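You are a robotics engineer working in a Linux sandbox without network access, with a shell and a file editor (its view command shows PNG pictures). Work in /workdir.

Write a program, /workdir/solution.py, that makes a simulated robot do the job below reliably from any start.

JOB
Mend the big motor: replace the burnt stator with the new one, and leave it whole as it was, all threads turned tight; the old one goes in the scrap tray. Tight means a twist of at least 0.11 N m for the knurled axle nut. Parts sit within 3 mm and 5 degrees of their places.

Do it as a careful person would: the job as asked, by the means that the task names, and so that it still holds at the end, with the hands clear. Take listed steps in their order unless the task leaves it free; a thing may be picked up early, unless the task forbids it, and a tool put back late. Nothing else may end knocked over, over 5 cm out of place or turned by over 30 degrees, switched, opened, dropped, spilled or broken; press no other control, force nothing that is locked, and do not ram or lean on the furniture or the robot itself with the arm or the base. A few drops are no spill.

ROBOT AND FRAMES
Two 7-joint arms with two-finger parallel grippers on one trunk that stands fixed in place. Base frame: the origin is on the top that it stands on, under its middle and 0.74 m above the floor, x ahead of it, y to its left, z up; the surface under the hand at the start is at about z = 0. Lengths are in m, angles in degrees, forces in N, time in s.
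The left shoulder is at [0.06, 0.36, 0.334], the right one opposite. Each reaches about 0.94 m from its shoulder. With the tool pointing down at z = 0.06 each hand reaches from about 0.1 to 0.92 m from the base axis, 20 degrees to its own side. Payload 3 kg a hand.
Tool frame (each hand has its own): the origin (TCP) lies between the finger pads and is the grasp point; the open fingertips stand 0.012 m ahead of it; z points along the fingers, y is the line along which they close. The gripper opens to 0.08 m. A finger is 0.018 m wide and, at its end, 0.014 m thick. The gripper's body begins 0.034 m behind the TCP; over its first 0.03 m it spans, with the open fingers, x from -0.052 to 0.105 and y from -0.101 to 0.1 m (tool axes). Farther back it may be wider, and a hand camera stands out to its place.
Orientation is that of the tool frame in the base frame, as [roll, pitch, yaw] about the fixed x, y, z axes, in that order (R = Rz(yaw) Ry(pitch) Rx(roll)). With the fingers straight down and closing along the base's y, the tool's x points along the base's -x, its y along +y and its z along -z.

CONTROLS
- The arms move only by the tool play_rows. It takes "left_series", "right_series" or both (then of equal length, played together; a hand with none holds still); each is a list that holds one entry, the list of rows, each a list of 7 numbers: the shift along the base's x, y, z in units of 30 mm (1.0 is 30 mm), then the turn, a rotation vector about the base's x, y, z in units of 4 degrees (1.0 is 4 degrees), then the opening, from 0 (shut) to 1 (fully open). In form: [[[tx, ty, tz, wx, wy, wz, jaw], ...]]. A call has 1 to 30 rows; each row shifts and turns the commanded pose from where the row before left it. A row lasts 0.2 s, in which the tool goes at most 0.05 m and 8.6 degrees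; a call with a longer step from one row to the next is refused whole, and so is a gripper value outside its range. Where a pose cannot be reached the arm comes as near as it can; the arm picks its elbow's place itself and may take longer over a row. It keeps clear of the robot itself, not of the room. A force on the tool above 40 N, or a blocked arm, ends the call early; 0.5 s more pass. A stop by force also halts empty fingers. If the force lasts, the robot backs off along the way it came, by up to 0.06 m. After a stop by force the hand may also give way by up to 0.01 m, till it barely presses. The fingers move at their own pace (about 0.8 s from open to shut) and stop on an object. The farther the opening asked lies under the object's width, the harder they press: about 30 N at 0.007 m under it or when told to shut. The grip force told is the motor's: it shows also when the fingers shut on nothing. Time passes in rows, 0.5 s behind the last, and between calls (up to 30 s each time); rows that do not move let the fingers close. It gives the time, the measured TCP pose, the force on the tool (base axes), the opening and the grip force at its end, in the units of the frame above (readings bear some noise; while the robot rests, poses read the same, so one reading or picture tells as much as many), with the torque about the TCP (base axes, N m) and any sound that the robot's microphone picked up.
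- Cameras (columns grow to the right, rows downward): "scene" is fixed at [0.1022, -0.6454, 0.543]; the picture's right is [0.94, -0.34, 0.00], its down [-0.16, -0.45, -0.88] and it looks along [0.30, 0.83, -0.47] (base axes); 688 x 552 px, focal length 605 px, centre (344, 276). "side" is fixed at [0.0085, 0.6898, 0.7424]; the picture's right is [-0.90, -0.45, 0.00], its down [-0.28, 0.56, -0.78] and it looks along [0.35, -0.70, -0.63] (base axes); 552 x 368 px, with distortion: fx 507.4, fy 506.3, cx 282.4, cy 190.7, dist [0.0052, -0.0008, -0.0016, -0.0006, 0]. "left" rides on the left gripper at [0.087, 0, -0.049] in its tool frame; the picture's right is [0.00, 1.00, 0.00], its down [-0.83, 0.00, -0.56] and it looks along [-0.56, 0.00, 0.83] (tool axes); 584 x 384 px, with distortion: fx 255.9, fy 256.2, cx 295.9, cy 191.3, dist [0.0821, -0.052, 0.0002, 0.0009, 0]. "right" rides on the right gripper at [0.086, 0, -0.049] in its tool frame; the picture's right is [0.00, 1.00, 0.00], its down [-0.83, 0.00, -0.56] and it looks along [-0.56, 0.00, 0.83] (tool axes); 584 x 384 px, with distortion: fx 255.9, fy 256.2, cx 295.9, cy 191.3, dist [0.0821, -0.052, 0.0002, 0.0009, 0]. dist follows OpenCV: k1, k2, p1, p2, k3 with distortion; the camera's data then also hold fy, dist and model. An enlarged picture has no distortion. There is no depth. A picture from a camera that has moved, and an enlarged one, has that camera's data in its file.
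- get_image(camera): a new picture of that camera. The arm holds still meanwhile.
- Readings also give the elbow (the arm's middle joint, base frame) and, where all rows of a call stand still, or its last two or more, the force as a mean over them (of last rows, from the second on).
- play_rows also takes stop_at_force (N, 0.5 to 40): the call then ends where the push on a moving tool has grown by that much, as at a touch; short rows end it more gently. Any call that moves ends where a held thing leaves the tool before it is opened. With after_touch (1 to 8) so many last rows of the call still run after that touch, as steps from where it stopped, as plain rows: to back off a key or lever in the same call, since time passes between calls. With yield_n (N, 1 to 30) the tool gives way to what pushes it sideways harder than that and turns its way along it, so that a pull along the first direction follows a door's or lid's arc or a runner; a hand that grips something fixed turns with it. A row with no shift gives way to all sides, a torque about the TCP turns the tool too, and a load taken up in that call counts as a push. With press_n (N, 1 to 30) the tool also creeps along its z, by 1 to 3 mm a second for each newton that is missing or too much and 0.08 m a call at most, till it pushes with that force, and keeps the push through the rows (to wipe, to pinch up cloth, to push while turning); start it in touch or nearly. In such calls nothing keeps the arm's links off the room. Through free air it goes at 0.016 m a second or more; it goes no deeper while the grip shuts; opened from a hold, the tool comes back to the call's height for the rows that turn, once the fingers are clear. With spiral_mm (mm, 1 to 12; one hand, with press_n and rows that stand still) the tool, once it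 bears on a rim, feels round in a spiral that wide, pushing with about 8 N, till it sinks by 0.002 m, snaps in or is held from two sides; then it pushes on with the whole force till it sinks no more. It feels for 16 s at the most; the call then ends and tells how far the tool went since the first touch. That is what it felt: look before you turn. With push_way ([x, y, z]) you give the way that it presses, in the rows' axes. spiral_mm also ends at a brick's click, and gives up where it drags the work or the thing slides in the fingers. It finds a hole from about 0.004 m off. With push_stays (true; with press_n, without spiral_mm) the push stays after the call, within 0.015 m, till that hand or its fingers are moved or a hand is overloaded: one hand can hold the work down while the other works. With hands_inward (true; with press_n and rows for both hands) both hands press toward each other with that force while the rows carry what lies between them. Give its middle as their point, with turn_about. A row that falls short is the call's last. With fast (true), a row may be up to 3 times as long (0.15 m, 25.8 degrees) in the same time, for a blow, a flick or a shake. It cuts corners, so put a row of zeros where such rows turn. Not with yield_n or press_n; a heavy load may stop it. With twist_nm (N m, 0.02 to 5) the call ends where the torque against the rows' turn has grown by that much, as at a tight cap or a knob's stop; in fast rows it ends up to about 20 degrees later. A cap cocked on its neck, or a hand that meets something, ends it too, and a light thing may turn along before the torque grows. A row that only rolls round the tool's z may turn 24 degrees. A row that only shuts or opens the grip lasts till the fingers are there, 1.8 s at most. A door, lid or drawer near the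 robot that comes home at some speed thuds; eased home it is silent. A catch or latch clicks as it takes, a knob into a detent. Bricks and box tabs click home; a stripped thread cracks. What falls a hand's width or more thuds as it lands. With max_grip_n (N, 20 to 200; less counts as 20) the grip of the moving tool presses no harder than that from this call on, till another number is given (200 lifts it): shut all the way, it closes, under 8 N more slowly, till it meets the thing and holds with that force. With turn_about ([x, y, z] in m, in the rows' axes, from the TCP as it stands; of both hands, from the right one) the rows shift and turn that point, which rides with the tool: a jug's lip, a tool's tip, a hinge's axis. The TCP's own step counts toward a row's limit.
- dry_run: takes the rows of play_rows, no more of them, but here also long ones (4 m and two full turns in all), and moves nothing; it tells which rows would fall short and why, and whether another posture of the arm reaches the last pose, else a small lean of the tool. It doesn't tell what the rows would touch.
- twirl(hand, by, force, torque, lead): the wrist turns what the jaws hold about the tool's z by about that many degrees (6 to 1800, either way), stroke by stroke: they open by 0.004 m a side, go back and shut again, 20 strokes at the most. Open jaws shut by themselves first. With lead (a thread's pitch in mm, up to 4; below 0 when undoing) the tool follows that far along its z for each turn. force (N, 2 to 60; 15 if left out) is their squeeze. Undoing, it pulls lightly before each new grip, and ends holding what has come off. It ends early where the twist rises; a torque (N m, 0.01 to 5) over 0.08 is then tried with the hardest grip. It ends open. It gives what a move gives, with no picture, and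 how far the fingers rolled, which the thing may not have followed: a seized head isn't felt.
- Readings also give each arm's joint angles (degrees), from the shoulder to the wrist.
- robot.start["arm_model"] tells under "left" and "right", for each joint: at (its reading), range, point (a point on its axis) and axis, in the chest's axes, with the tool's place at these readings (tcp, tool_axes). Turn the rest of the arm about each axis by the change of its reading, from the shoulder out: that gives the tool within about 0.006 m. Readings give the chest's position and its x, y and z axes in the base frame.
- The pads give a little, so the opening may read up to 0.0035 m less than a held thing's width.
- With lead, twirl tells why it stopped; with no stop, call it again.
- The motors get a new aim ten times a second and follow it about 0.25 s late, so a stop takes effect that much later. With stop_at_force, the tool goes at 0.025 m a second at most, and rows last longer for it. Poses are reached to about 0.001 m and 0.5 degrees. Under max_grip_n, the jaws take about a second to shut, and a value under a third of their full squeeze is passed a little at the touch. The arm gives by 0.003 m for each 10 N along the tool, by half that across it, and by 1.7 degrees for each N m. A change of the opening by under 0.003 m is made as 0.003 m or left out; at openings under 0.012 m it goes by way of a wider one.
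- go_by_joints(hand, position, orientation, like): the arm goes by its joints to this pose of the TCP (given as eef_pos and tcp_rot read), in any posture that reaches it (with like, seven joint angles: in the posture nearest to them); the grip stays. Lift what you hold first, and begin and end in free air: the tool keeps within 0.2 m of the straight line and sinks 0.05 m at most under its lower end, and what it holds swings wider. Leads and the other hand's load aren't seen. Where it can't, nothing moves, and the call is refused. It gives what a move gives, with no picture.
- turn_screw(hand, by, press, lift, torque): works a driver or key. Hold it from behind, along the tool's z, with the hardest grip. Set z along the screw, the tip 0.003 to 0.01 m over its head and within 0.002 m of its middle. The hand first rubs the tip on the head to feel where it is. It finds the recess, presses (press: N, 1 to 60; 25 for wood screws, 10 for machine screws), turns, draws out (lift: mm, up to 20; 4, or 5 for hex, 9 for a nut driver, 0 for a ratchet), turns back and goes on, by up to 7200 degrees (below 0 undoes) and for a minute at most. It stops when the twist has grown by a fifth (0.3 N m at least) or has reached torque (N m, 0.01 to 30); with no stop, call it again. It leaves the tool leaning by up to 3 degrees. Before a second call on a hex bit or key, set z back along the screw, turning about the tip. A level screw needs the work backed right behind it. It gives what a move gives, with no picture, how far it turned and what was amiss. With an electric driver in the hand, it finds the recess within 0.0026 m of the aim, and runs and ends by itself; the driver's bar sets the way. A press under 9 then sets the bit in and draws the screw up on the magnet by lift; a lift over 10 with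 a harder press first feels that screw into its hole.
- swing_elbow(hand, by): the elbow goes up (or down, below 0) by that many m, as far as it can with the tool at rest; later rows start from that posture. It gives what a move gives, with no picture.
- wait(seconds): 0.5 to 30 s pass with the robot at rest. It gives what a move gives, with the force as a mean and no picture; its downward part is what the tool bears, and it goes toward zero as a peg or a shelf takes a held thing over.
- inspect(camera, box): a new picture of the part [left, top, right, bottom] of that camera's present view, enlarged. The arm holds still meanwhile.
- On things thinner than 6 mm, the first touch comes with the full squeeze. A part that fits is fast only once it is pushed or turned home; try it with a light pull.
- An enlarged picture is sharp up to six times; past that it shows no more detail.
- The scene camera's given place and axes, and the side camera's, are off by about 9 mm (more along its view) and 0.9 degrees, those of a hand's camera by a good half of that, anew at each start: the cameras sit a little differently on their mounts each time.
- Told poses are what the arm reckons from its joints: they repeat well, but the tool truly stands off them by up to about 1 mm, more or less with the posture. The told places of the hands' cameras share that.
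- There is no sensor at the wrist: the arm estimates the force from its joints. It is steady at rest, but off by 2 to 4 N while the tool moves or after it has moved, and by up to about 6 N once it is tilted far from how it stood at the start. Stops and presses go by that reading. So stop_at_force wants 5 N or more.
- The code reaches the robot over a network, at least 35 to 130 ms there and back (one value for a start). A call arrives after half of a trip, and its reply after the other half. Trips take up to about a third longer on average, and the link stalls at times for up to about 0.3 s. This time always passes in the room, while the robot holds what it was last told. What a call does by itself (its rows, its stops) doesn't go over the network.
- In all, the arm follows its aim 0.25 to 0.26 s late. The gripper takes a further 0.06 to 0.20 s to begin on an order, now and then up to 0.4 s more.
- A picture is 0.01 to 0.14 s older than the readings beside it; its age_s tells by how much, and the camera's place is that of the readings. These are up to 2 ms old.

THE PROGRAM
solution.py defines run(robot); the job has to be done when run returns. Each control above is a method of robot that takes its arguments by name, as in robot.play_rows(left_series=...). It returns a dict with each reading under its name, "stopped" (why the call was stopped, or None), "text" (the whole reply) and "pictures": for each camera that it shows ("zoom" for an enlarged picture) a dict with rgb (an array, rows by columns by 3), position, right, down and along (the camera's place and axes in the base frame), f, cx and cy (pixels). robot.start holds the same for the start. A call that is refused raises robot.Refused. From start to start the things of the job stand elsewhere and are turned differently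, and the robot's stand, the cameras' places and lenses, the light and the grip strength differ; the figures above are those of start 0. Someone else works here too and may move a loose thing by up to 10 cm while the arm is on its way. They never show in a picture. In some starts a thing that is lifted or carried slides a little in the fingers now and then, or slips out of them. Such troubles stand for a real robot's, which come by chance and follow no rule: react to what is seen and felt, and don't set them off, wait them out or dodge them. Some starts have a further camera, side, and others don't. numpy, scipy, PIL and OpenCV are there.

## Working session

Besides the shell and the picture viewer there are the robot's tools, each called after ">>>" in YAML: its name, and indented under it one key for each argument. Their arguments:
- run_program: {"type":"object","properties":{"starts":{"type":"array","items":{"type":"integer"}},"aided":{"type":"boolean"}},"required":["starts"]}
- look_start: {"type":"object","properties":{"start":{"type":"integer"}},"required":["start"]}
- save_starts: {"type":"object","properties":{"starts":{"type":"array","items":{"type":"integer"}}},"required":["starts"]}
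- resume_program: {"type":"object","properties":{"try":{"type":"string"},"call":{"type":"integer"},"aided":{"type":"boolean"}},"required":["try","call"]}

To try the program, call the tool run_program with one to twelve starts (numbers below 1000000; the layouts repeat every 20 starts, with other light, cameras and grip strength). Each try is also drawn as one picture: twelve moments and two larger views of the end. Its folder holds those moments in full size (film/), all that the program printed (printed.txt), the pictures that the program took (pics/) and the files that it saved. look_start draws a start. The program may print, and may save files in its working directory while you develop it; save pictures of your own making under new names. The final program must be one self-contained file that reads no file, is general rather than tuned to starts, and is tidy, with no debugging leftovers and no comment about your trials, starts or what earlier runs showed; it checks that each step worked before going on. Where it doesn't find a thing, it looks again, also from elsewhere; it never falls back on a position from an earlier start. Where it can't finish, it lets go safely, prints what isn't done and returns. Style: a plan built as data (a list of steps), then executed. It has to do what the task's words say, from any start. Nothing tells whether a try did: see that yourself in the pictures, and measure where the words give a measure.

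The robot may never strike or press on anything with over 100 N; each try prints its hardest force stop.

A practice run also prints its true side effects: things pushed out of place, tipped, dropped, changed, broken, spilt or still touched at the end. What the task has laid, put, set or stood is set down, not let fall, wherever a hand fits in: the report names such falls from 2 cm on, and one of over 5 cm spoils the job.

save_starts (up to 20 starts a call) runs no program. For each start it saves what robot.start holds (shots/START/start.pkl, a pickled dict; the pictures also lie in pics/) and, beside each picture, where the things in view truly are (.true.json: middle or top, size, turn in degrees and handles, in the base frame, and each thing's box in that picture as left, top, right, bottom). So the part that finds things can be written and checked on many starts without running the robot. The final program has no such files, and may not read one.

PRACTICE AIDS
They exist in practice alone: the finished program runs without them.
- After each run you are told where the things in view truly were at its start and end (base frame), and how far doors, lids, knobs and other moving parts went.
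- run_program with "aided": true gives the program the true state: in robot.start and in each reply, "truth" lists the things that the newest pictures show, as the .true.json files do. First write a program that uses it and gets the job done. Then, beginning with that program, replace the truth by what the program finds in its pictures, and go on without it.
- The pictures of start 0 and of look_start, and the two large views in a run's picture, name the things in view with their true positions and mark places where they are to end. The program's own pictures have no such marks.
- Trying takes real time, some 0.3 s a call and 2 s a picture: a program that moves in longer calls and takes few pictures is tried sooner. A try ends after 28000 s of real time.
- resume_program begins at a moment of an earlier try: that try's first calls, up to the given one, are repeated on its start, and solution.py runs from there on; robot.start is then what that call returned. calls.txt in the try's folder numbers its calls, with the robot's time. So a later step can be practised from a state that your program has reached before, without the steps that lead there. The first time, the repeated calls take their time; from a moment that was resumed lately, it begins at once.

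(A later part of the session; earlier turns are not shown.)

View /tmp/m.png

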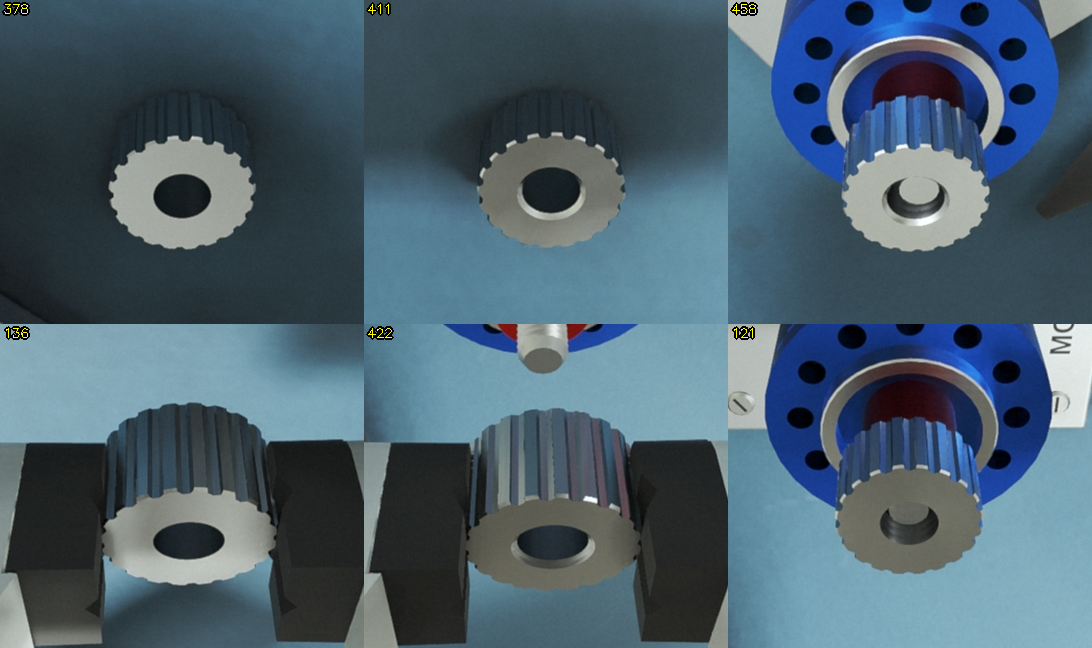

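```bash
cd /workdir; ls; ls dev dev/src; wc -l dev/src/*; cat dev/build.sh; cat dev/src/10_data.py dev/src/20_arm.py dev/src/30_bench.py
```

```text
dev
dump.py
pics
runs
shots
solution.py
start0
dev:
build.sh
cal.pkl
col.pkl
data.py
keep1
lib.py
mk.sh
mk_cal.py
mk_rays.py
mk_set.py
mont.py
plan_test.py
rays.pkl
shots.py
src
src_v1
sub.py
t_cal.py
t_cal2.py
t_cal3.py
t_cal4.py
t_cal5.py
t_col.py
t_dome.py
t_g.py
t_match.py
t_meas.py
t_meas2.py
t_ov.py
t_p.py
t_prop.py
t_r.py
t_rect.py
t_show.py
t_slips.py
t_survey.py
t_sv2.py
t_tab.py
t_tw.py
t_white.py
tr.sh
tri.py
truecal.pkl

dev/src:
10_data.py
20_arm.py
30_bench.py
40_vision.py
50_eyes.py
50_eyes_truth.py
55_moves.py
60_job.py
90_probe.py
x_drop.py
x_left.py
x_post.py
x_prop.py
  197 dev/src/10_data.py
  127 dev/src/20_arm.py
  122 dev/src/30_bench.py
  333 dev/src/40_vision.py
  215 dev/src/50_eyes.py
  122 dev/src/50_eyes_truth.py
  201 dev/src/55_moves.py
  349 dev/src/60_job.py
   79 dev/src/90_probe.py
   24 dev/src/x_drop.py
   16 dev/src/x_left.py
   24 dev/src/x_post.py
   15 dev/src/x_prop.py
 1824 total
#!/bin/bash
# build.sh truth|dev|final [extra files]
cd /workdir/dev/src; m=$1; shift
case $m in
 truth) cat 10_data.py 20_arm.py 30_bench.py 50_eyes_truth.py 55_moves.py 60_job.py "$@" 90_probe.py;;
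 dev) cat 10_data.py 20_arm.py 30_bench.py 40_vision.py 50_eyes.py 55_moves.py 60_job.py "$@" 90_probe.py;;
 final) cat 10_data.py 20_arm.py 30_bench.py 40_vision.py 50_eyes.py 55_moves.py 60_job.py;;
esac > /workdir/solution.py
cd /workdir; python3 -c "import solution"
"""Replace the burnt stator of the big motor, with the right arm and its hand camera.

A hand pose is [x, y, z, yaw, lean]: yaw turns the downward hand about the vertical, and lean
tips it about the line along which the fingers close, camera side up. Units: m, degrees, N.
"""
import heapq
from dataclasses import dataclass, field, replace
from functools import cached_property
from itertools import islice, product

import cv2
import numpy as np
from scipy import ndimage
from scipy.optimize import least_squares
from scipy.spatial import ConvexHull
from scipy.spatial.transform import Rotation


@dataclass(frozen=True)
class Part:
    name: str
    radius: float
    height: float
    seat: float             # height of its underside in the whole motor
    hold: float             # height of the grasp point over its underside
    lean: float = 0.0       # lean of the hand that keeps the palm off the axle
    period: int = 0         # turn after which it looks the same; 0 for a plain ring
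    two_sided: bool = True  # it fits either way up

    @property
    def opening(self):
        return np.hypot(2 * self.radius, self.height) + 0.014

    def half_height(self, tip):
        return abs(heading(tip)) @ [self.height / 2, self.radius]


PROPELLER = Part("propeller", 0.019, 0.047, 0.085, 0.0215, period=180, two_sided=False)
NUT = Part("knurled nut", 0.011, 0.012, 0.099, 0.0135)
SPACER = Part("red spacer", 0.008, 0.014, 0.085, 0.0185)
BELL = Part("bell", 0.025, 0.040, 0.050, 0.034, period=30, two_sided=False)
BEARING = Part("bearing", 0.012, 0.008, 0.072, 0.0138)
COLLAR = Part("brass collar", 0.010, 0.008, 0.063, 0.014)
BURNT_STATOR = Part("burnt stator", 0.0205, 0.014, 0.049, 0.0208, lean=36, period=30)
NEW_STATOR = Part("new stator", 0.0205, 0.014, 0.049, 0.0208, lean=36, period=30)
OLD_MOTOR = (BURNT_STATOR, COLLAR, BEARING, BELL, SPACER, NUT, PROPELLER)
NEW_MOTOR = (NEW_STATOR, *OLD_MOTOR[1:])

PLAN = [
    ("move the left arm aside", "clear_left_arm"),
    ("look over the table", "survey"),
    ("measure the motor and calibrate the hand camera on it", "calibrate"),
    ("find the scrap tray", "find_tray"),
    ("find the new stator", "find_spare", NEW_STATOR),
    ("pull off the propeller", "take_off", PROPELLER),
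    ("unscrew the knurled nut", "take_off", NUT),
    ("take off the red spacer", "take_off", SPACER),
    ("take off the bell", "take_off", BELL),
    ("take off the bearing", "take_off", BEARING),
    ("take off the brass collar", "take_off", COLLAR),
    ("put the burnt stator in the scrap tray", "scrap", BURNT_STATOR),
    ("fit the new stator", "put_on", NEW_STATOR),
    ("fit the brass collar", "put_on", COLLAR),
    ("fit the bearing", "put_on", BEARING),
    ("fit the bell", "put_on", BELL),
    ("fit the red spacer", "put_on", SPACER),
    ("screw on the knurled nut and turn it tight", "put_on", NUT),
    ("push on the propeller", "put_on", PROPELLER),
    ("see that the burnt stator lies in the tray", "check_scrap", BURNT_STATOR),
    ("take the hand clear", "withdraw"),
]

AXLE_TOP, FLANGE_RADIUS = 0.111, 0.026
PLATE_HALF, PLATE_TOP = (0.055, 0.060), 0.008
TRAY_HALF, TRAY_FLOOR, TRAY_RIM = (0.055, 0.050), 0.004, 0.028
LEAFLET_HALF, LEAFLET_TOP, LEAFLET_SLOPE = (0.097, 0.210), 0.265, 1.83
BLADE_REACH = 0.127
THREAD_PITCH = 1.25       # mm
THREAD_START = 0.106      # underside of the nut when it rests on its thread
TIGHT = 0.11              # N m

SHOULDER = np.array([0.06, -0.36, 0.334])
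LEFT_SHOULDER = np.array([0.06, 0.36])
CAMERA = np.array([0.087, 0, -0.049])   # in the tool frame
SIGHT = np.array([-0.309, 0, 0.951])    # its line of sight through the middle of what the fingers leave free
FAR, MIDWAY, NEAR = 0.42, 0.28, 0.16    # distances to look from
TABLE_VIEWS = [(0.42, -0.15), (0.24, -0.1), (0.36, 0.05), (0.38, 0.22), (0.25, 0.33), (0.22, 0.14)]
WORK_RADIUS = 0.45        # the job's things lie this near to the motor
MOTOR_VIEWS = [(0.26, 90, 0), (0.15, 0, 0), (0.15, 90, 0), (0.15, 180, 0), (0.19, 180, 30), (0.19, 90, 30)]  # z, yaw, lean
OPEN_SPACE = (0.30, -0.05, 0.22)
HIGH = 0.33               # the hand passes over everything at this height
LEANS = (-20, -10, 0, 20, 36, 47)   # beyond these the camera or the palm would meet the table
RELEASE = 0.009           # the fingers open by this much to let go
TRIES = 8


class Setback(Exception):
    """Something went otherwise than planned; the step may be tried again."""


class Slip(Setback):
    """The held part has left the fingers."""


class Unfinished(Exception):
    """The job cannot go on."""


class OutOfReach(Unfinished):
    """The hand has no room round a part."""


def turn(axis, degrees):
    cos, sin = heading(degrees)
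    rows = {"y": [[cos, 0, sin], [0, 1, 0], [-sin, 0, cos]], "z": [[cos, -sin, 0], [sin, cos, 0], [0, 0, 1]]}
    return np.array(rows[axis])


def tool_axes(yaw, lean):
    return turn("z", yaw) @ turn("y", 180 + lean)


def heading(degrees):
    return np.array([np.cos(np.radians(degrees)), np.sin(np.radians(degrees))])


def bearing_of(vector):
    return np.degrees(np.arctan2(vector[1], vector[0]))


def wrap(degrees, period=360):
    return (degrees + period / 2) % period - period / 2


def snapped(yaws, target, period):
    """The yaws, each turned to the nearest one that equals target give or take whole periods."""
    yaws = np.atleast_1d(yaws)
    return np.unique(np.round(yaws + wrap(target - yaws, period), 2)) if period else yaws


def at_height(pose, z):
    return np.array([pose[0], pose[1], z, *pose[3:]])


@dataclass(frozen=True)
class Place:
    """Where a part is: its middle, its turn, and what it rests on."""
    centre: np.ndarray
    yaw: float = 0.0
    tip: float = 0.0        # 90: on its side with its top toward yaw; 180: upside down
    mounted: bool = False   # on the axle
    score: float = 1.0      # how well it matched the picture

    @property
    def axes(self):
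        return turn("z", self.yaw) @ turn("y", self.tip)

    @property
    def flipped(self):
        return replace(self, yaw=self.yaw + 180, tip=180 - self.tip)


@dataclass(frozen=True)
class Grip:
    """How a part sits between the fingers: its middle and its axes in the tool frame."""
    offset: np.ndarray
    axes: np.ndarray

    @classmethod
    def on(cls, place, pose):
        hand = tool_axes(*pose[3:])
        return cls((place.centre - pose[:3]) @ hand, hand.T @ place.axes)

    def tip(self, lean):
        """How far from upright the part is at this lean of the hand."""
        return np.degrees(np.arccos(np.clip(tool_axes(0, lean)[2] @ self.axes[:, 2], -1, 1)))

    @property
    def lean(self):
        """The lean of the hand at which the part is most nearly upright."""
        if abs(self.axes[1, 2]) > 0.7:
            return 20.0
        upright = bearing_of([-self.axes[2, 2], self.axes[0, 2]])
        return float(np.clip(wrap(upright - 13) + 13, LEANS[0], LEANS[-1]))

    @property
    def spin(self):
        """The part's yaw less the hand's."""
        return bearing_of(tool_axes(0, self.lean) @ self.axes[:, 1]) - 90

    def hand_pose(self, centre, yaw):
        return np.array([*(centre - tool_axes(yaw, self.lean) @ self.offset), yaw, self.lean])


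def fingertip_depth(lean):
    """How far the fingers reach below the grasp point."""
    return abs(heading(lean)) @ [0.012, 0.009]


class Arm:
    """The right arm: straight moves, moves that feel for a touch, and the fingers."""

    def __init__(self, robot):
        self.robot = robot
        self.state = robot.start
        self.jaw = 1.0
        self.held_gap = None    # the opening while a part is carried
        self.aim_point, self.aim_axes = self.point, self.axes

    @property
    def point(self):
        return np.array(self.state["right_eef_pos"])

    @property
    def axes(self):
        return Rotation.from_euler("xyz", self.state["right_tcp_rot"], degrees=True).as_matrix()

    @property
    def gap(self):
        return self.state["right_finger_gap"]

    @property
    def pose(self):
        """The pose that the arm is aiming at."""
        axes = self.aim_axes
        yaw = bearing_of([axes[1, 1], -axes[0, 1]])
        by_joints = bearing_of(self.point - SHOULDER) - self.state["right_joint angles"][6]
        lean = bearing_of([-axes[2, 2], axes[2, 0]])
        return np.array([*self.aim_point, by_joints + wrap(yaw - by_joints), lean])

    def call(self, control, **arguments):
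        reply = getattr(self.robot, control)(**arguments)
        if "right_eef_pos" in reply:
            self.state = reply
        if self.held_gap and ("left the tool" in (reply["stopped"] or "") or self.gap < 0.6 * self.held_gap):
            self.held_gap = None
            self.take_aim()
            raise Slip("it slipped out of the fingers")
        return reply

    def take_aim(self, share=1.0):
        """Draw the aim that rows start from toward the measured pose."""
        swing = Rotation.from_matrix(self.axes @ self.aim_axes.T).as_rotvec()
        self.aim_axes = Rotation.from_rotvec(share * swing).as_matrix() @ self.aim_axes
        self.aim_point = self.aim_point + share * (self.point - self.aim_point)

    def rows_to(self, poses):
        rows, point, axes = [], self.aim_point, self.aim_axes
        for pose in poses:
            next_axes = tool_axes(*pose[3:])
            swing = Rotation.from_matrix(next_axes @ axes.T).as_rotvec(degrees=True)
            rows.append([float(v) for v in (*(pose[:3] - point) / 0.03, *swing / 4, self.jaw)])
            point, axes = pose[:3], next_axes
        return rows

    def play(self, poses, **options):
        """Go through the poses; tell why the arm stopped, if it did."""
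        for first in range(0, len(poses), 30):
            batch = poses[first:first + 30]
            reply = self.call("play_rows", right_series=[self.rows_to(batch)], **options)
            self.aim_point, self.aim_axes = batch[-1][:3], tool_axes(*batch[-1][3:])
            if reply["stopped"]:
                return reply["stopped"]
        return None

    def move(self, goal, step=0.035):
        """Go straight through free air, starting and ending gently."""
        for _ in range(2):
            span = goal - self.pose
            if np.abs(span / [0.0004, 0.0004, 0.001, 0.5, 0.5]).max() < 1:
                return
            count = int(np.ceil(max(np.linalg.norm(span[:3]) / step, np.linalg.norm(span[3:]) / 7.5))) + 2
            rise = np.arange(1, count + 1)
            pace = np.minimum(3, np.minimum(rise, rise[::-1]))
            stopped = self.play(self.pose + np.outer(np.cumsum(pace) / pace.sum(), span))
            if not stopped and np.linalg.norm(self.point - goal[:3]) < 0.003:
                return self.take_aim(0.25)
            self.take_aim()
            if stopped:
                raise Setback(f"the arm was {stopped}")
        raise Setback("the arm fell short")

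    def feel(self, z, force=6, pace=0.004):
        """Go straight up or down to z; tell whether a touch ended the move."""
        start = self.pose
        gently = z + np.clip(start[2] - z, 0, 0.006)
        heights = [*np.linspace(start[2], gently, int(abs(gently - start[2]) / pace) + 2)[1:],
                   *np.linspace(gently, z, int((gently - z) / 0.0015) + 1)[1:]]
        if not self.play([at_height(start, height) for height in heights], stop_at_force=force):
            return False
        self.aim_point = np.array([*start[:2], self.point[2]])
        return True

    def stand(self, count, **options):
        return self.call("play_rows", right_series=[[[0.0] * 6 + [self.jaw]] * count], **options)

    def press(self, force, rows=5, **options):
        reply = self.stand(rows, press_n=force, push_way=[0, 0, -1], **options)
        self.take_aim()
        return reply

    def twirl(self, by, **options):
        self.held_gap = None
        reply = self.call("twirl", hand="right", by=by, force=30, lead=float(np.sign(by)) * THREAD_PITCH, **options)
        self.take_aim()
        self.jaw = 0.0 if "still held" in (reply["stopped"] or "") else self.gap / 0.08
        return reply

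    def set_gap(self, gap):
        self.held_gap = None
        jaw = float(min(1.0, gap / 0.08))
        if jaw != self.jaw or not jaw:
            self.jaw = jaw
            self.stand(3)

    def reaches(self, poses):
        """Whether the arm can go through these poses, one after another."""
        way, last = [], self.pose
        for pose in poses:
            count = int(max(np.linalg.norm(pose[:3] - last[:3]) / 0.15, abs(pose[3] - last[3]) / 45)) + 1
            way += list(np.linspace(last, pose, count + 1)[1:])
            last = pose
        reply = self.call("dry_run", right_series=[self.rows_to(way)])
        return "right hand would fall short" not in reply


def box_points(xs, ys, zs, step=0.009):
    """Points on the faces of a box."""
    lines = [np.linspace(*ends, int(abs(ends[1] - ends[0]) / step) + 2) for ends in (xs, ys, zs)]
    grid = np.stack(np.meshgrid(*lines, indexing="ij"), axis=-1)
    shell = np.ones(grid.shape[:3], bool)
    shell[1:-1, 1:-1, 1:-1] = False
    return grid[shell]


def hand_points(gap):
    """The hand's outline in the tool frame: body, clamp, camera, wrist and fingers."""
    boxes = [box_points((-0.03, 0.03), (-0.104, 0.104), (-0.075, -0.036)),
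             box_points((-0.03, 0.03), (-0.104, 0.104), (-0.112, -0.075), 0.014),
             box_points((-0.052, -0.03), (-0.018, 0.018), (-0.08, -0.042)),
             box_points((0.03, 0.105), (-0.015, 0.015), (-0.06, -0.034)),
             *(ring(0.072, z, 36) for z in np.linspace(-0.175, -0.115, 6)),
             *(ring(0.072, z, 16) for z in np.linspace(-0.30, -0.20, 4))]
    for side in (-1, 1):
        inner = side * gap / 2
        for thickness, zs in ((0.015, (-0.006, 0.012)), (0.020, (-0.014, -0.010)), (0.026, (-0.036, -0.020))):
            boxes.append(box_points((-0.009, 0.009), (inner, inner + side * thickness), zs, 0.007))
    return np.vstack(boxes)


def ring(radius, z, count=24):
    angles = np.arange(count) * 360 / count
    return np.column_stack([radius * heading(angles).T, np.full(count, z)])


def part_points(part):
    """A part's outline about its middle."""
    points = [ring(part.radius, -part.height / 2), ring(part.radius, part.height / 2)]
    if part is PROPELLER:
        points.append(box_points((-0.016, 0.016), (-BLADE_REACH, BLADE_REACH), (-0.018, 0)))
    return np.vstack(points)


def block(centre, top, half=(0, 0), yaw=0, radius=0, slope=0):
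    """An upright obstacle: a rounded box, whose front may slope back."""
    return [centre[0], centre[1], yaw, *half, radius, top, slope]


def clearance(points, blocks):
    """The least distance between the points and the obstacles."""
    x, y, yaw, half_x, half_y, radius, top, slope = np.array(blocks).T[:, :, None]
    cos, sin = heading(yaw)
    east, north, z = points[:, 0] - x, points[:, 1] - y, points[:, 2]
    along, across = east * cos + north * sin, north * cos - east * sin
    beside = np.hypot(np.maximum(abs(along) - half_x, 0), np.maximum(abs(across) - half_y, 0)) - radius
    off_slope = np.where(slope > 0, (z - slope * (along + half_x)) / np.hypot(1, slope), -1)
    return np.maximum(beside, np.maximum(z - top, off_slope)).min()


ROBOT_BLOCKS = [block((0, 0), 0.05, radius=0.05), block((-0.03, 0), 0.105, (0.097, 0.019), radius=0.005),
                block((-0.06, 0), 0.6, (0.07, 0.02)),
                *(block((0.06, y), 0.45, radius=0.08) for y in (-0.36, 0.36)),
                *(block((-0.01, y), 0.03, (0.08, 0.10)) for y in (-0.36, 0.36))]


class Bench:
    """What has been seen on the table, and the room that it leaves to the hand."""

    def __init__(self):
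        self.axle = None        # x, y
        self.plate_yaw = 0.0
        self.tray = None        # Place
        self.leaflet = None     # Place of the middle of its foot, yaw toward its back
        self.table = None       # TableMap
        self.places = {}        # Part -> Place; a held or lost part has none
        self.home_yaw = {}      # Part -> its turn in the whole motor

    def on_axle(self, part, underside=None, yaw=None):
        z = (part.seat if underside is None else underside) + part.height / 2
        yaw = self.home_yaw.get(part, 0.0) if yaw is None else yaw
        return Place(np.array([*self.axle, z]), yaw, mounted=True)

    def blocks(self, without=None, motor=True):
        blocks = list(ROBOT_BLOCKS)
        if self.leaflet:
            middle = self.leaflet.centre[:2] + LEAFLET_HALF[0] * heading(self.leaflet.yaw)
            blocks.append(block(middle, LEAFLET_TOP, LEAFLET_HALF, self.leaflet.yaw, slope=LEAFLET_SLOPE))
        if self.table:
            blocks.append(block((self.table.far_edge + 0.1, 0), 1.0, (0.1, 1.0)))
        if self.tray:
            for quarter in range(4):
                yaw = self.tray.yaw + 90 * quarter
                wall = self.tray.centre[:2] + (TRAY_HALF[quarter % 2] - 0.002) * heading(yaw)
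                blocks.append(block(wall, TRAY_RIM, (0, TRAY_HALF[1 - quarter % 2]), yaw, 0.003))
        if self.axle is not None and motor:
            blocks += [block(self.axle, PLATE_TOP, PLATE_HALF, self.plate_yaw),
                       block(self.axle, 0.049, radius=FLANGE_RADIUS), block(self.axle, AXLE_TOP, radius=0.008)]
        for part, place in self.places.items():
            if part is without or (place.mounted and not motor):
                continue
            top = place.centre[2] + part.half_height(place.tip)
            reach = np.hypot(part.radius, part.height / 2 * heading(place.tip)[1])
            blocks.append(block(place.centre, top, radius=reach))
            if part is PROPELLER:
                blocks.append(block(place.centre, place.centre[2] + 0.014, (0.016, BLADE_REACH), place.yaw))
        return blocks


def room(pose, shape, blocks):
    """Clearance of a shape given in the tool frame, with the hand at pose."""
    return clearance(pose[:3] + shape @ tool_axes(*pose[3:]).T, blocks)


def strain(pose):
    """How awkward a pose is: wrist too near, too far, rolled far, or back by the trunk."""
    wrist = pose[:3] - 0.21 * tool_axes(*pose[3:])[:, 2]
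    reach = np.linalg.norm((wrist - SHOULDER)[:2])
    roll = bearing_of(wrist - SHOULDER) - pose[3]
    by_trunk = max(0, 0.15 - wrist[0]) + max(0, 0.25 - np.hypot(wrist[0] - SHOULDER[0], wrist[1] + SHOULDER[1]))
    return max(0, 0.46 - reach) * 0.7 + 2 * max(0, reach - 0.68) + max(0, abs(roll + 45) - 110) / 500 + 2 * by_trunk


def yaws_at(point, step=5):
    """The yaws that the wrist's roll allows over a point."""
    middle = bearing_of(point[:2] - SHOULDER[:2]) + 45
    return np.arange(np.ceil((middle - 145) / step) * step, middle + 145, step)
```

```bash
cd /workdir; cat dev/src/40_vision.py
```

```text
class View:
    """A picture with its camera, whose place and axes are corrected by the calibration."""

    def __init__(self, picture, correction, white=0.0):
        self.picture, self.white = picture, white
        self.frame = np.array(picture["rgb"].shape[1::-1])
        self.aim(correction)

    def aim(self, correction):
        axes = np.array([self.picture[name] for name in ("right", "down", "along")]).T
        self.position = self.picture["position"] + axes @ correction[:3]
        self.axes = axes @ Rotation.from_rotvec(correction[3:]).as_matrix()

    def project(self, points):
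        seen = (points - self.position) @ self.axes
        depth = np.maximum(seen[..., 2], 1e-3)
        x, y = seen[..., 0] / depth, seen[..., 1] / depth
        if "dist" in self.picture:
            k1, k2, p1, p2, k3 = self.picture["dist"]
            r2 = np.minimum(x * x + y * y, 2.0)
            gain = 1 + r2 * (k1 + r2 * (k2 + r2 * k3))
            x, y = (x * gain + 2 * p1 * x * y + p2 * (r2 + 2 * x * x),
                    y * gain + 2 * p2 * x * y + p1 * (r2 + 2 * y * y))
        f = self.picture["f"]
        return np.stack([self.picture["cx"] + f * x, self.picture["cy"] + self.picture.get("fy", f) * y], -1) - 0.5

    def shows(self, points):
        pixels = np.rint(self.project(points))
        return ((pixels >= 0) & (pixels < self.frame)).all(axis=-1)

    def scale(self, point):
        """Pixels to the metre at a point."""
        return self.picture["f"] / max(0.03, (point - self.position) @ self.axes[:, 2])

    def normals(self, edges):
        """The picture's directions across edges, each of which is a point and a tangent."""
        along = self.project(edges[:, 0] + 0.0005 * edges[:, 1]) - self.project(edges[:, 0])
        return along[:, ::-1] * [-1, 1] / (np.linalg.norm(along, axis=1, keepdims=True) + 1e-9)

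    def read(self, image, points, *layer):
        """An image's values where the points show; 0 outside the picture."""
        pixels = np.rint(self.project(points)).astype(int)
        within = np.clip(pixels, 0, self.frame - 1)
        return image[(*layer, within[..., 1], within[..., 0])] * (within == pixels).all(axis=-1)

    @cached_property
    def light(self):
        return np.log(cv2.GaussianBlur(self.picture["rgb"].astype(np.float32), (0, 0), 0.9) + 12) - self.white

    @cached_property
    def colours(self):
        """A mask for each colour that the things have."""
        red, green, blue = np.moveaxis(self.light, -1, 0)
        reddish, bluish, value = red - green, blue - green, np.exp(self.light.max(axis=-1)) - 12
        table = (reddish < -0.06) & (bluish > -0.04) & (bluish < 0.32)
        grey = ~table & (abs(reddish - 0.05) < 0.2) & (abs(bluish + 0.06) < 0.22)
        warm, deep_blue = (reddish > 0.3) & (reddish + 1.3 * bluish > 0), (bluish > 0.4) & (reddish < -0.25)
        return dict(table=table, motor=~table & ~warm, grey=grey, dark=value < np.where(grey, 150, 55), red=warm, not_red=~warm,
                    green=(reddish < -0.1) & (bluish < -0.04), yellow=~warm & (bluish < -0.17) & (reddish > -0.1),
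                    blue=(bluish - reddish > 0.55) & (value > 60), near_blue=ndimage.maximum_filter(deep_blue, 45))

    def edge_maps(self, blur):
        """How clear an edge there is at each pixel, for each of 12 directions across it."""
        light = cv2.GaussianBlur(self.light, (0, 0), blur)
        dx, dy = (cv2.Sobel(light, -1, *order) * np.hypot(blur, 0.9) / 8 for order in ((1, 0), (0, 1)))
        xx, xy, yy = (dx * dx).mean(axis=-1), (dx * dy).mean(axis=-1), (dy * dy).mean(axis=-1)
        across = np.sqrt(np.abs([xx * c * c + 2 * xy * c * s + yy * s * s for c, s in heading(np.arange(12) * 15).T]))
        clear = np.maximum(across - 1.5 * np.roll(across, 6, axis=0), 0).astype(np.float32)
        return clear / (clear + 0.035)

    def edges_near(self, edges, reach, shade=None):
        """The clearest edge within reach pixels of each expected one: its pixel, normal and weight.

        With shade, a mix of the three colours, only a fall of that shade along the normal counts.
        """
        pixels, normals = self.project(edges[:, 0]), self.normals(edges)
        steps = np.arange(-reach - 0.5, reach + 0.6, 0.25)
        lines = (pixels[:, None] + steps[:, None] * normals[:, None]).astype(np.float32)
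        profile = sum(cv2.remap(self.light, lines + np.float32(aside * normals[:, None, ::-1] * [-1, 1]), None,
                                cv2.INTER_LINEAR, borderMode=cv2.BORDER_REPLICATE) for aside in (-1.5, 0, 1.5)) / 3
        change, steps = profile[:, :-4] - profile[:, 4:], steps[2:-2]
        strength = np.linalg.norm(change, axis=-1) / 3 ** 0.5 if shade is None else np.maximum(change @ shade, 0)
        best = np.argmax(strength * np.exp(-0.7 * (steps / reach) ** 2), axis=1)
        found, strength = pixels + steps[best, None] * normals, strength[np.arange(len(best)), best]
        usable = ((found > 2) & (found < self.frame - 3)).all(axis=1) & (abs(steps[best]) < reach - 0.3)
        return found, normals, usable * strength / (strength + 0.02)


def fit_edges(views, edges_of, start, spread, reaches, shade=None):
    """Adjust values till the edges that edges_of(view, values) predicts lie on those in the pictures.

    spread says how far each value is expected to be off. Gives the values and the share of edges that fit.
    """
    values = start = np.array(start, float)
    for reach in reaches:
        found = [view.edges_near(edges_of(view, values), reach, shade) for view in views]
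        weights = np.concatenate([weight for *_, weight in found])

        def misses(steps):
            return np.concatenate([((view.project(edges_of(view, start + steps * spread)[:, 0]) - pixels)
                                    * normals).sum(axis=1) for view, (pixels, normals, _) in zip(views, found)])

        def residuals(steps):
            miss = misses(steps) / (0.25 * reach)
            return np.concatenate([weights * np.sign(miss) * np.sqrt(np.log1p(miss ** 2)), steps])

        steps = least_squares(residuals, (values - start) / spread, max_nfev=12).x
        share = np.mean((abs(misses(steps)) < 0.5 * reach) & (weights > 0.4))
        values = start + steps * spread
    return values, share


def placed(edges, centre, axes):
    return edges @ axes.T + [centre, [0, 0, 0]]


def line(start, end, count):
    points = np.linspace(start, end, count)
    return np.stack([points, 0 * points + (points[-1] - points[0]) / np.linalg.norm(points[-1] - points[0])], axis=1)


def arc(radius, z, middle=0.0, half=180.0):
    cos, sin = heading(middle + np.arange(-half + 5, half, 10))
    return np.array([[radius * cos, radius * sin, z + 0 * cos], [-sin, cos, 0 * cos]]).transpose(2, 0, 1)


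def rectangle(half, z, count, margin=0.0):
    """A level rectangle's edges, short of its corners, with normals that point outward in a picture."""
    x, y = np.add(half, margin)
    sides = [line([x, 0.007 - y, z], [x, y - 0.007, z], count), line([x - 0.007, y, z], [0.007 - x, y, z], count)]
    return np.vstack([side @ turn("z", yaw) for side in sides for yaw in (0, 180)])


class TableMap:
    """Views laid flat over a square of the table."""

    def __init__(self, views, middle, half, cell):
        self.views, self.cell = views, cell
        steps = np.arange(-half, half, cell)
        self.cells = np.stack(np.meshgrid(middle[0] + steps, middle[1] + steps, [0], indexing="ij"), axis=-1)[:, :, 0]

    def layer(self, colour, z):
        """For each cell, the share of the views that show it in a colour at a height; a little if none shows it."""
        points = self.cells + [0, 0, z]
        hits = sum(view.read(view.colours[colour], points) for view in self.views)
        return np.float32((hits + 0.003) / (sum(view.shows(points) for view in self.views) + 0.01))

    def best_place(self, marks, yaws, allowed=True):
        """Where a thing is that has these colours at these level sets of points, and how well it matches."""
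        layers = [np.pad(self.layer(colour, points[0, 2]), 100) for colour, points in marks]
        size, best = len(self.cells), (-1, None)
        for yaw in yaws:
            shares = []
            for layer, (_, points) in zip(layers, marks):
                corners = 100 + np.rint((points @ turn("z", yaw).T)[:, :2] / self.cell).astype(int)
                shares.append(sum(layer[i:i + size, j:j + size] for i, j in corners) / len(points))
            score = cv2.GaussianBlur(np.mean(shares, axis=0) + np.min(shares, axis=0), (0, 0), 1) / 2 * allowed
            if score.max() > best[0]:
                best = score.max(), Place(self.cells.reshape(-1, 3)[score.argmax()], float(yaw))
        return best

    def distance_from(self, point):
        return np.linalg.norm(self.cells[..., :2] - point, axis=-1)

    @cached_property
    def bare(self):
        """For each cell, how far round it the table was seen to be bare."""
        seen = np.any([view.read(view.colours["table"], self.cells) for view in self.views], axis=0)
        return ndimage.distance_transform_edt(ndimage.binary_closing(seen)) * self.cell

    @cached_property
    def far_edge(self):
        return self.cells[self.bare > 0.03, 0].max() + 0.03

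    def is_bare(self, points, margin):
        rows, columns = np.rint((points - self.cells[0, 0])[:, :2] / self.cell).astype(int).clip(0, len(self.cells) - 1).T
        return self.bare[rows, columns].min() > margin


@dataclass(frozen=True)
class Looks:
    """How a part looks; a circle on it is given by its radius and its depth under the part's top."""
    top: str            # colour of the top
    side: str           # colour of the rest
    tinted: tuple       # the circle along which the top has its colour
    circles: tuple      # the circular edges of the top, the rim first
    dotted: tuple = ()  # the circle through its 12 teeth (1) or holes (-1)


STATOR_LOOKS = (0.009, 0), ((0.0205, 0), (0.00725, 0)), (0.015, 0, 1)
LOOKS = {
    PROPELLER: Looks("grey", "dark", (0.017, 0.011), ((0.0193, 0.017),)),
    NUT: Looks("grey", "grey", (0.0075, 0), ((0.0108, 0), (0.00435, 0))),
    SPACER: Looks("red", "red", (0.0062, 0), ((0.008, 0.0003), (0.0044, 0.0008))),
    BELL: Looks("blue", "dark", (0.023, 0.005), ((0.025, 0.005), (0.0153, 0), (0.0127, 0)), (0.019, 0.005, -1)),
    BEARING: Looks("red", "grey", (0.0083, 0), ((0.012, 0.0003), (0.0102, 0), (0.0064, 0))),
    COLLAR: Looks("yellow", "yellow", (0.0088, 0), ((0.010, 0.0003), (0.00735, 0.0008))),
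    BURNT_STATOR: Looks("dark", "dark", *STATOR_LOOKS),
    NEW_STATOR: Looks("green", "green", *STATOR_LOOKS),
}
BLADE_STATIONS = ((0.028, 0.0107), (0.045, 0.0138), (0.062, 0.0145), (0.080, 0.0131), (0.098, 0.0098), (0.118, 0.005))
BLADE_CHORD, BLADE_LEVEL = np.array([0.96, 0, -0.28]), -0.0117
DOME = ((0.0193, 0.017), (0.0193, 0.014), (0.0122, 0.004), (0.001, 0))


def blade_edges():
    sides = [[side * width * BLADE_CHORD + [0, y, BLADE_LEVEL] for y, width in BLADE_STATIONS] for side in (-1, 1)]
    blade = np.vstack([line(start, end, 4)[:3] for side in sides for start, end in zip(side, side[1:])])
    return np.vstack([blade, blade @ turn("z", 180)])


def slot_edges(z):
    """The edges of the slots between a stator's teeth."""
    tooth = np.vstack([line([0.0125, -0.0013, z], [0.0165, -0.0013, z], 2), line([0.0125, 0.0013, z], [0.0165, 0.0013, z], 2),
                       line([0.0183, -0.0028, z], [0.0183, 0.0028, z], 2), arc(0.0104, z, 15, 5)])
    return np.vstack([tooth @ turn("z", yaw) for yaw in range(0, 360, 30)])


def silhouette(points, eye, count=48):
    """Edges round the convex shape that the points span, evenly spaced as the eye sees them."""
    seen = (points - eye) @ turn("z", bearing_of(eye)) @ turn("y", bearing_of([eye[2], np.hypot(*eye[:2])]))
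    flat = seen[:, :2] / seen[:, 2:]
    start = ConvexHull(flat).vertices
    end = np.roll(start, -1)
    lengths = np.linalg.norm(flat[end] - flat[start], axis=1)
    marks = np.interp(np.arange(count) / count * lengths.sum(), [0, *np.cumsum(lengths)], np.arange(len(start) + 1))
    spans = (points[end] - points[start])[marks.astype(int)]
    return np.stack([points[start[marks.astype(int)]] + (marks % 1)[:, None] * spans,
                     spans / np.linalg.norm(spans, axis=1, keepdims=True)], axis=1)


def outline(part, eye):
    """What shows of a part from a point in its own axes: edges, a colour, and points of that colour."""
    looks, top = LOOKS[part], part.height / 2
    if eye[2] < 0 and part.two_sided:
        edges, colour, points = outline(part, eye * [1, 1, -1])
        return edges * [1, 1, -1], colour, points * [1, 1, -1]
    profile = [(part.radius, part.height - 0.0003), *(DOME if part is PROPELLER else looks.circles[:1])]
    edges = silhouette(np.vstack([ring(radius, top - depth, 48) for radius, depth in profile]), eye)
    facing = bearing_of(eye)
    if eye[2] < top + 0.25 * np.hypot(*eye[:2]):
        return edges, looks.side, np.vstack([arc(part.radius, -top / step, facing, 30)[:, 0] for step in (2, 4)])
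    circles = [arc(radius, top - depth, facing, 180 if number else 80)
               for number, (radius, depth) in enumerate(looks.circles)]
    return np.vstack([edges, *circles]), looks.top, ring(looks.tinted[0], top - looks.tinted[1], 12)


@dataclass(frozen=True, order=True)
class Sighting:
    score: float
    centre: np.ndarray = field(compare=False)
    axes: np.ndarray = field(compare=False)


class Match:
    """Matches the edges and the colour of a part to a view."""

    def __init__(self, view, part, point):
        self.view, self.part = view, part
        self.scale = view.scale(point)
        self.maps = view.edge_maps(max(0.7, 0.0003 * self.scale))

    def model(self, centre, axes, details):
        """The edges, the colour and its points that are in the view; details are blades and slots."""
        eye = (self.view.position - centre) @ axes
        edges, colour, points = outline(self.part, eye)
        if details and self.part in (BURNT_STATOR, NEW_STATOR) and abs(eye[2]) > 0.6 * np.hypot(*eye[:2]):
            edges = np.vstack([edges, slot_edges(np.sign(eye[2]) * self.part.height / 2)])
        if details and self.part is PROPELLER:
            body, blade = (np.float32(self.view.project(centre + spots[:, 0] @ axes.T))
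                           for spots in (edges[:48], blade_edges()))
            free = [cv2.pointPolygonTest(body, pixel, False) < 0 for pixel in blade]
            edges = np.vstack([edges, blade_edges()[free]])
        shown = [self.view.shows(centre + spots @ axes.T) for spots in (edges[:, 0], points)]
        return edges[shown[0]], colour, points[shown[1]]

    def scores(self, centres, axes, details=True):
        """How well the part matches, from 0 to 1, with its middle at each of the centres."""
        view, middle = self.view, centres.mean(axis=0)
        edges, colour, points = self.model(middle, axes, details)
        if len(edges) < 20 or not len(points):
            return np.zeros(len(centres))
        scores = view.read(view.colours[colour], centres[:, None] + points @ axes.T).mean(axis=1)
        likely = scores > 0.3
        direction = np.rint(bearing_of(view.normals(placed(edges, middle, axes)).T) / 15).astype(int) % 12
        clear = view.read(self.maps, centres[likely, None] + edges[:, 0] @ axes.T, direction).mean(axis=1)
        scores[likely] = clear * np.minimum(1, scores[likely] + 0.3)
        return scores * likely

    def spun(self, centre, axes, sweep=90):
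        """The propeller's axes, turned as its blades show."""
        return max((axes @ turn("z", yaw) for yaw in np.arange(-sweep, sweep, 1.5)),
                   key=lambda turned: self.scores(centre[None], turned)[0])

    def indexed(self, centre, axes):
        """The axes, turned as the part's teeth or holes show, if it has any that face the camera."""
        sight = self.view.position - centre
        facing = sight @ axes[:, 2] / np.linalg.norm(sight)
        if not LOOKS[self.part].dotted or (abs(facing) if self.part.two_sided else facing) < 0.5:
            return axes
        radius, depth, sign = LOOKS[self.part].dotted
        points = centre + ring(radius, np.sign(facing) * (self.part.height / 2 - depth), 180) @ axes.T
        wave = np.fft.fft(sign * self.view.read(self.view.light[..., 1], points))[12]
        return axes @ turn("z", -np.angle(wave, deg=True) / 12)

    def fitted(self, centre, axes, sweep=90):
        """The sighting that a rough match leads to."""
        if self.part is PROPELLER and axes[2, 2] > 0.8:
            axes = self.spun(centre, axes, sweep)
        for reach in (0.0012, 0.0009, 0.0006):
            axes = self.indexed(centre, axes)
            edges = self.model(centre, axes, True)[0]
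            if len(edges) < 20:
                return Sighting(0.0, centre, axes)

            def turned(values):
                return axes @ Rotation.from_rotvec(values[3:], degrees=True).as_matrix()

            values, _ = fit_edges([self.view], lambda _, values: placed(edges, centre + values[:3], turned(values)),
                                  np.zeros(6), np.array([0.003] * 3 + [4] * 3), [max(2.0, reach * self.scale)])
            centre, axes = centre + values[:3], turned(values)
        return Sighting(self.scores(centre[None], axes)[0], centre, axes)

    def peaks(self, guesses, shifts):
        """Matches among the guessed places, each with all the shifts: the best, then the best elsewhere, and so on."""
        scores = np.array([self.scores(guess.centre + shifts, guess.axes, guess.tip == 90 and self.part is PROPELLER)
                           for guess in guesses])
        while scores.max() > 0.15:
            row, column = np.unravel_index(scores.argmax(), scores.shape)
            yield replace(guesses[row], centre=guesses[row].centre + shifts[column])
            scores[:, np.linalg.norm(shifts - shifts[column], axis=1) < 1.5 * self.part.radius] = 0
```

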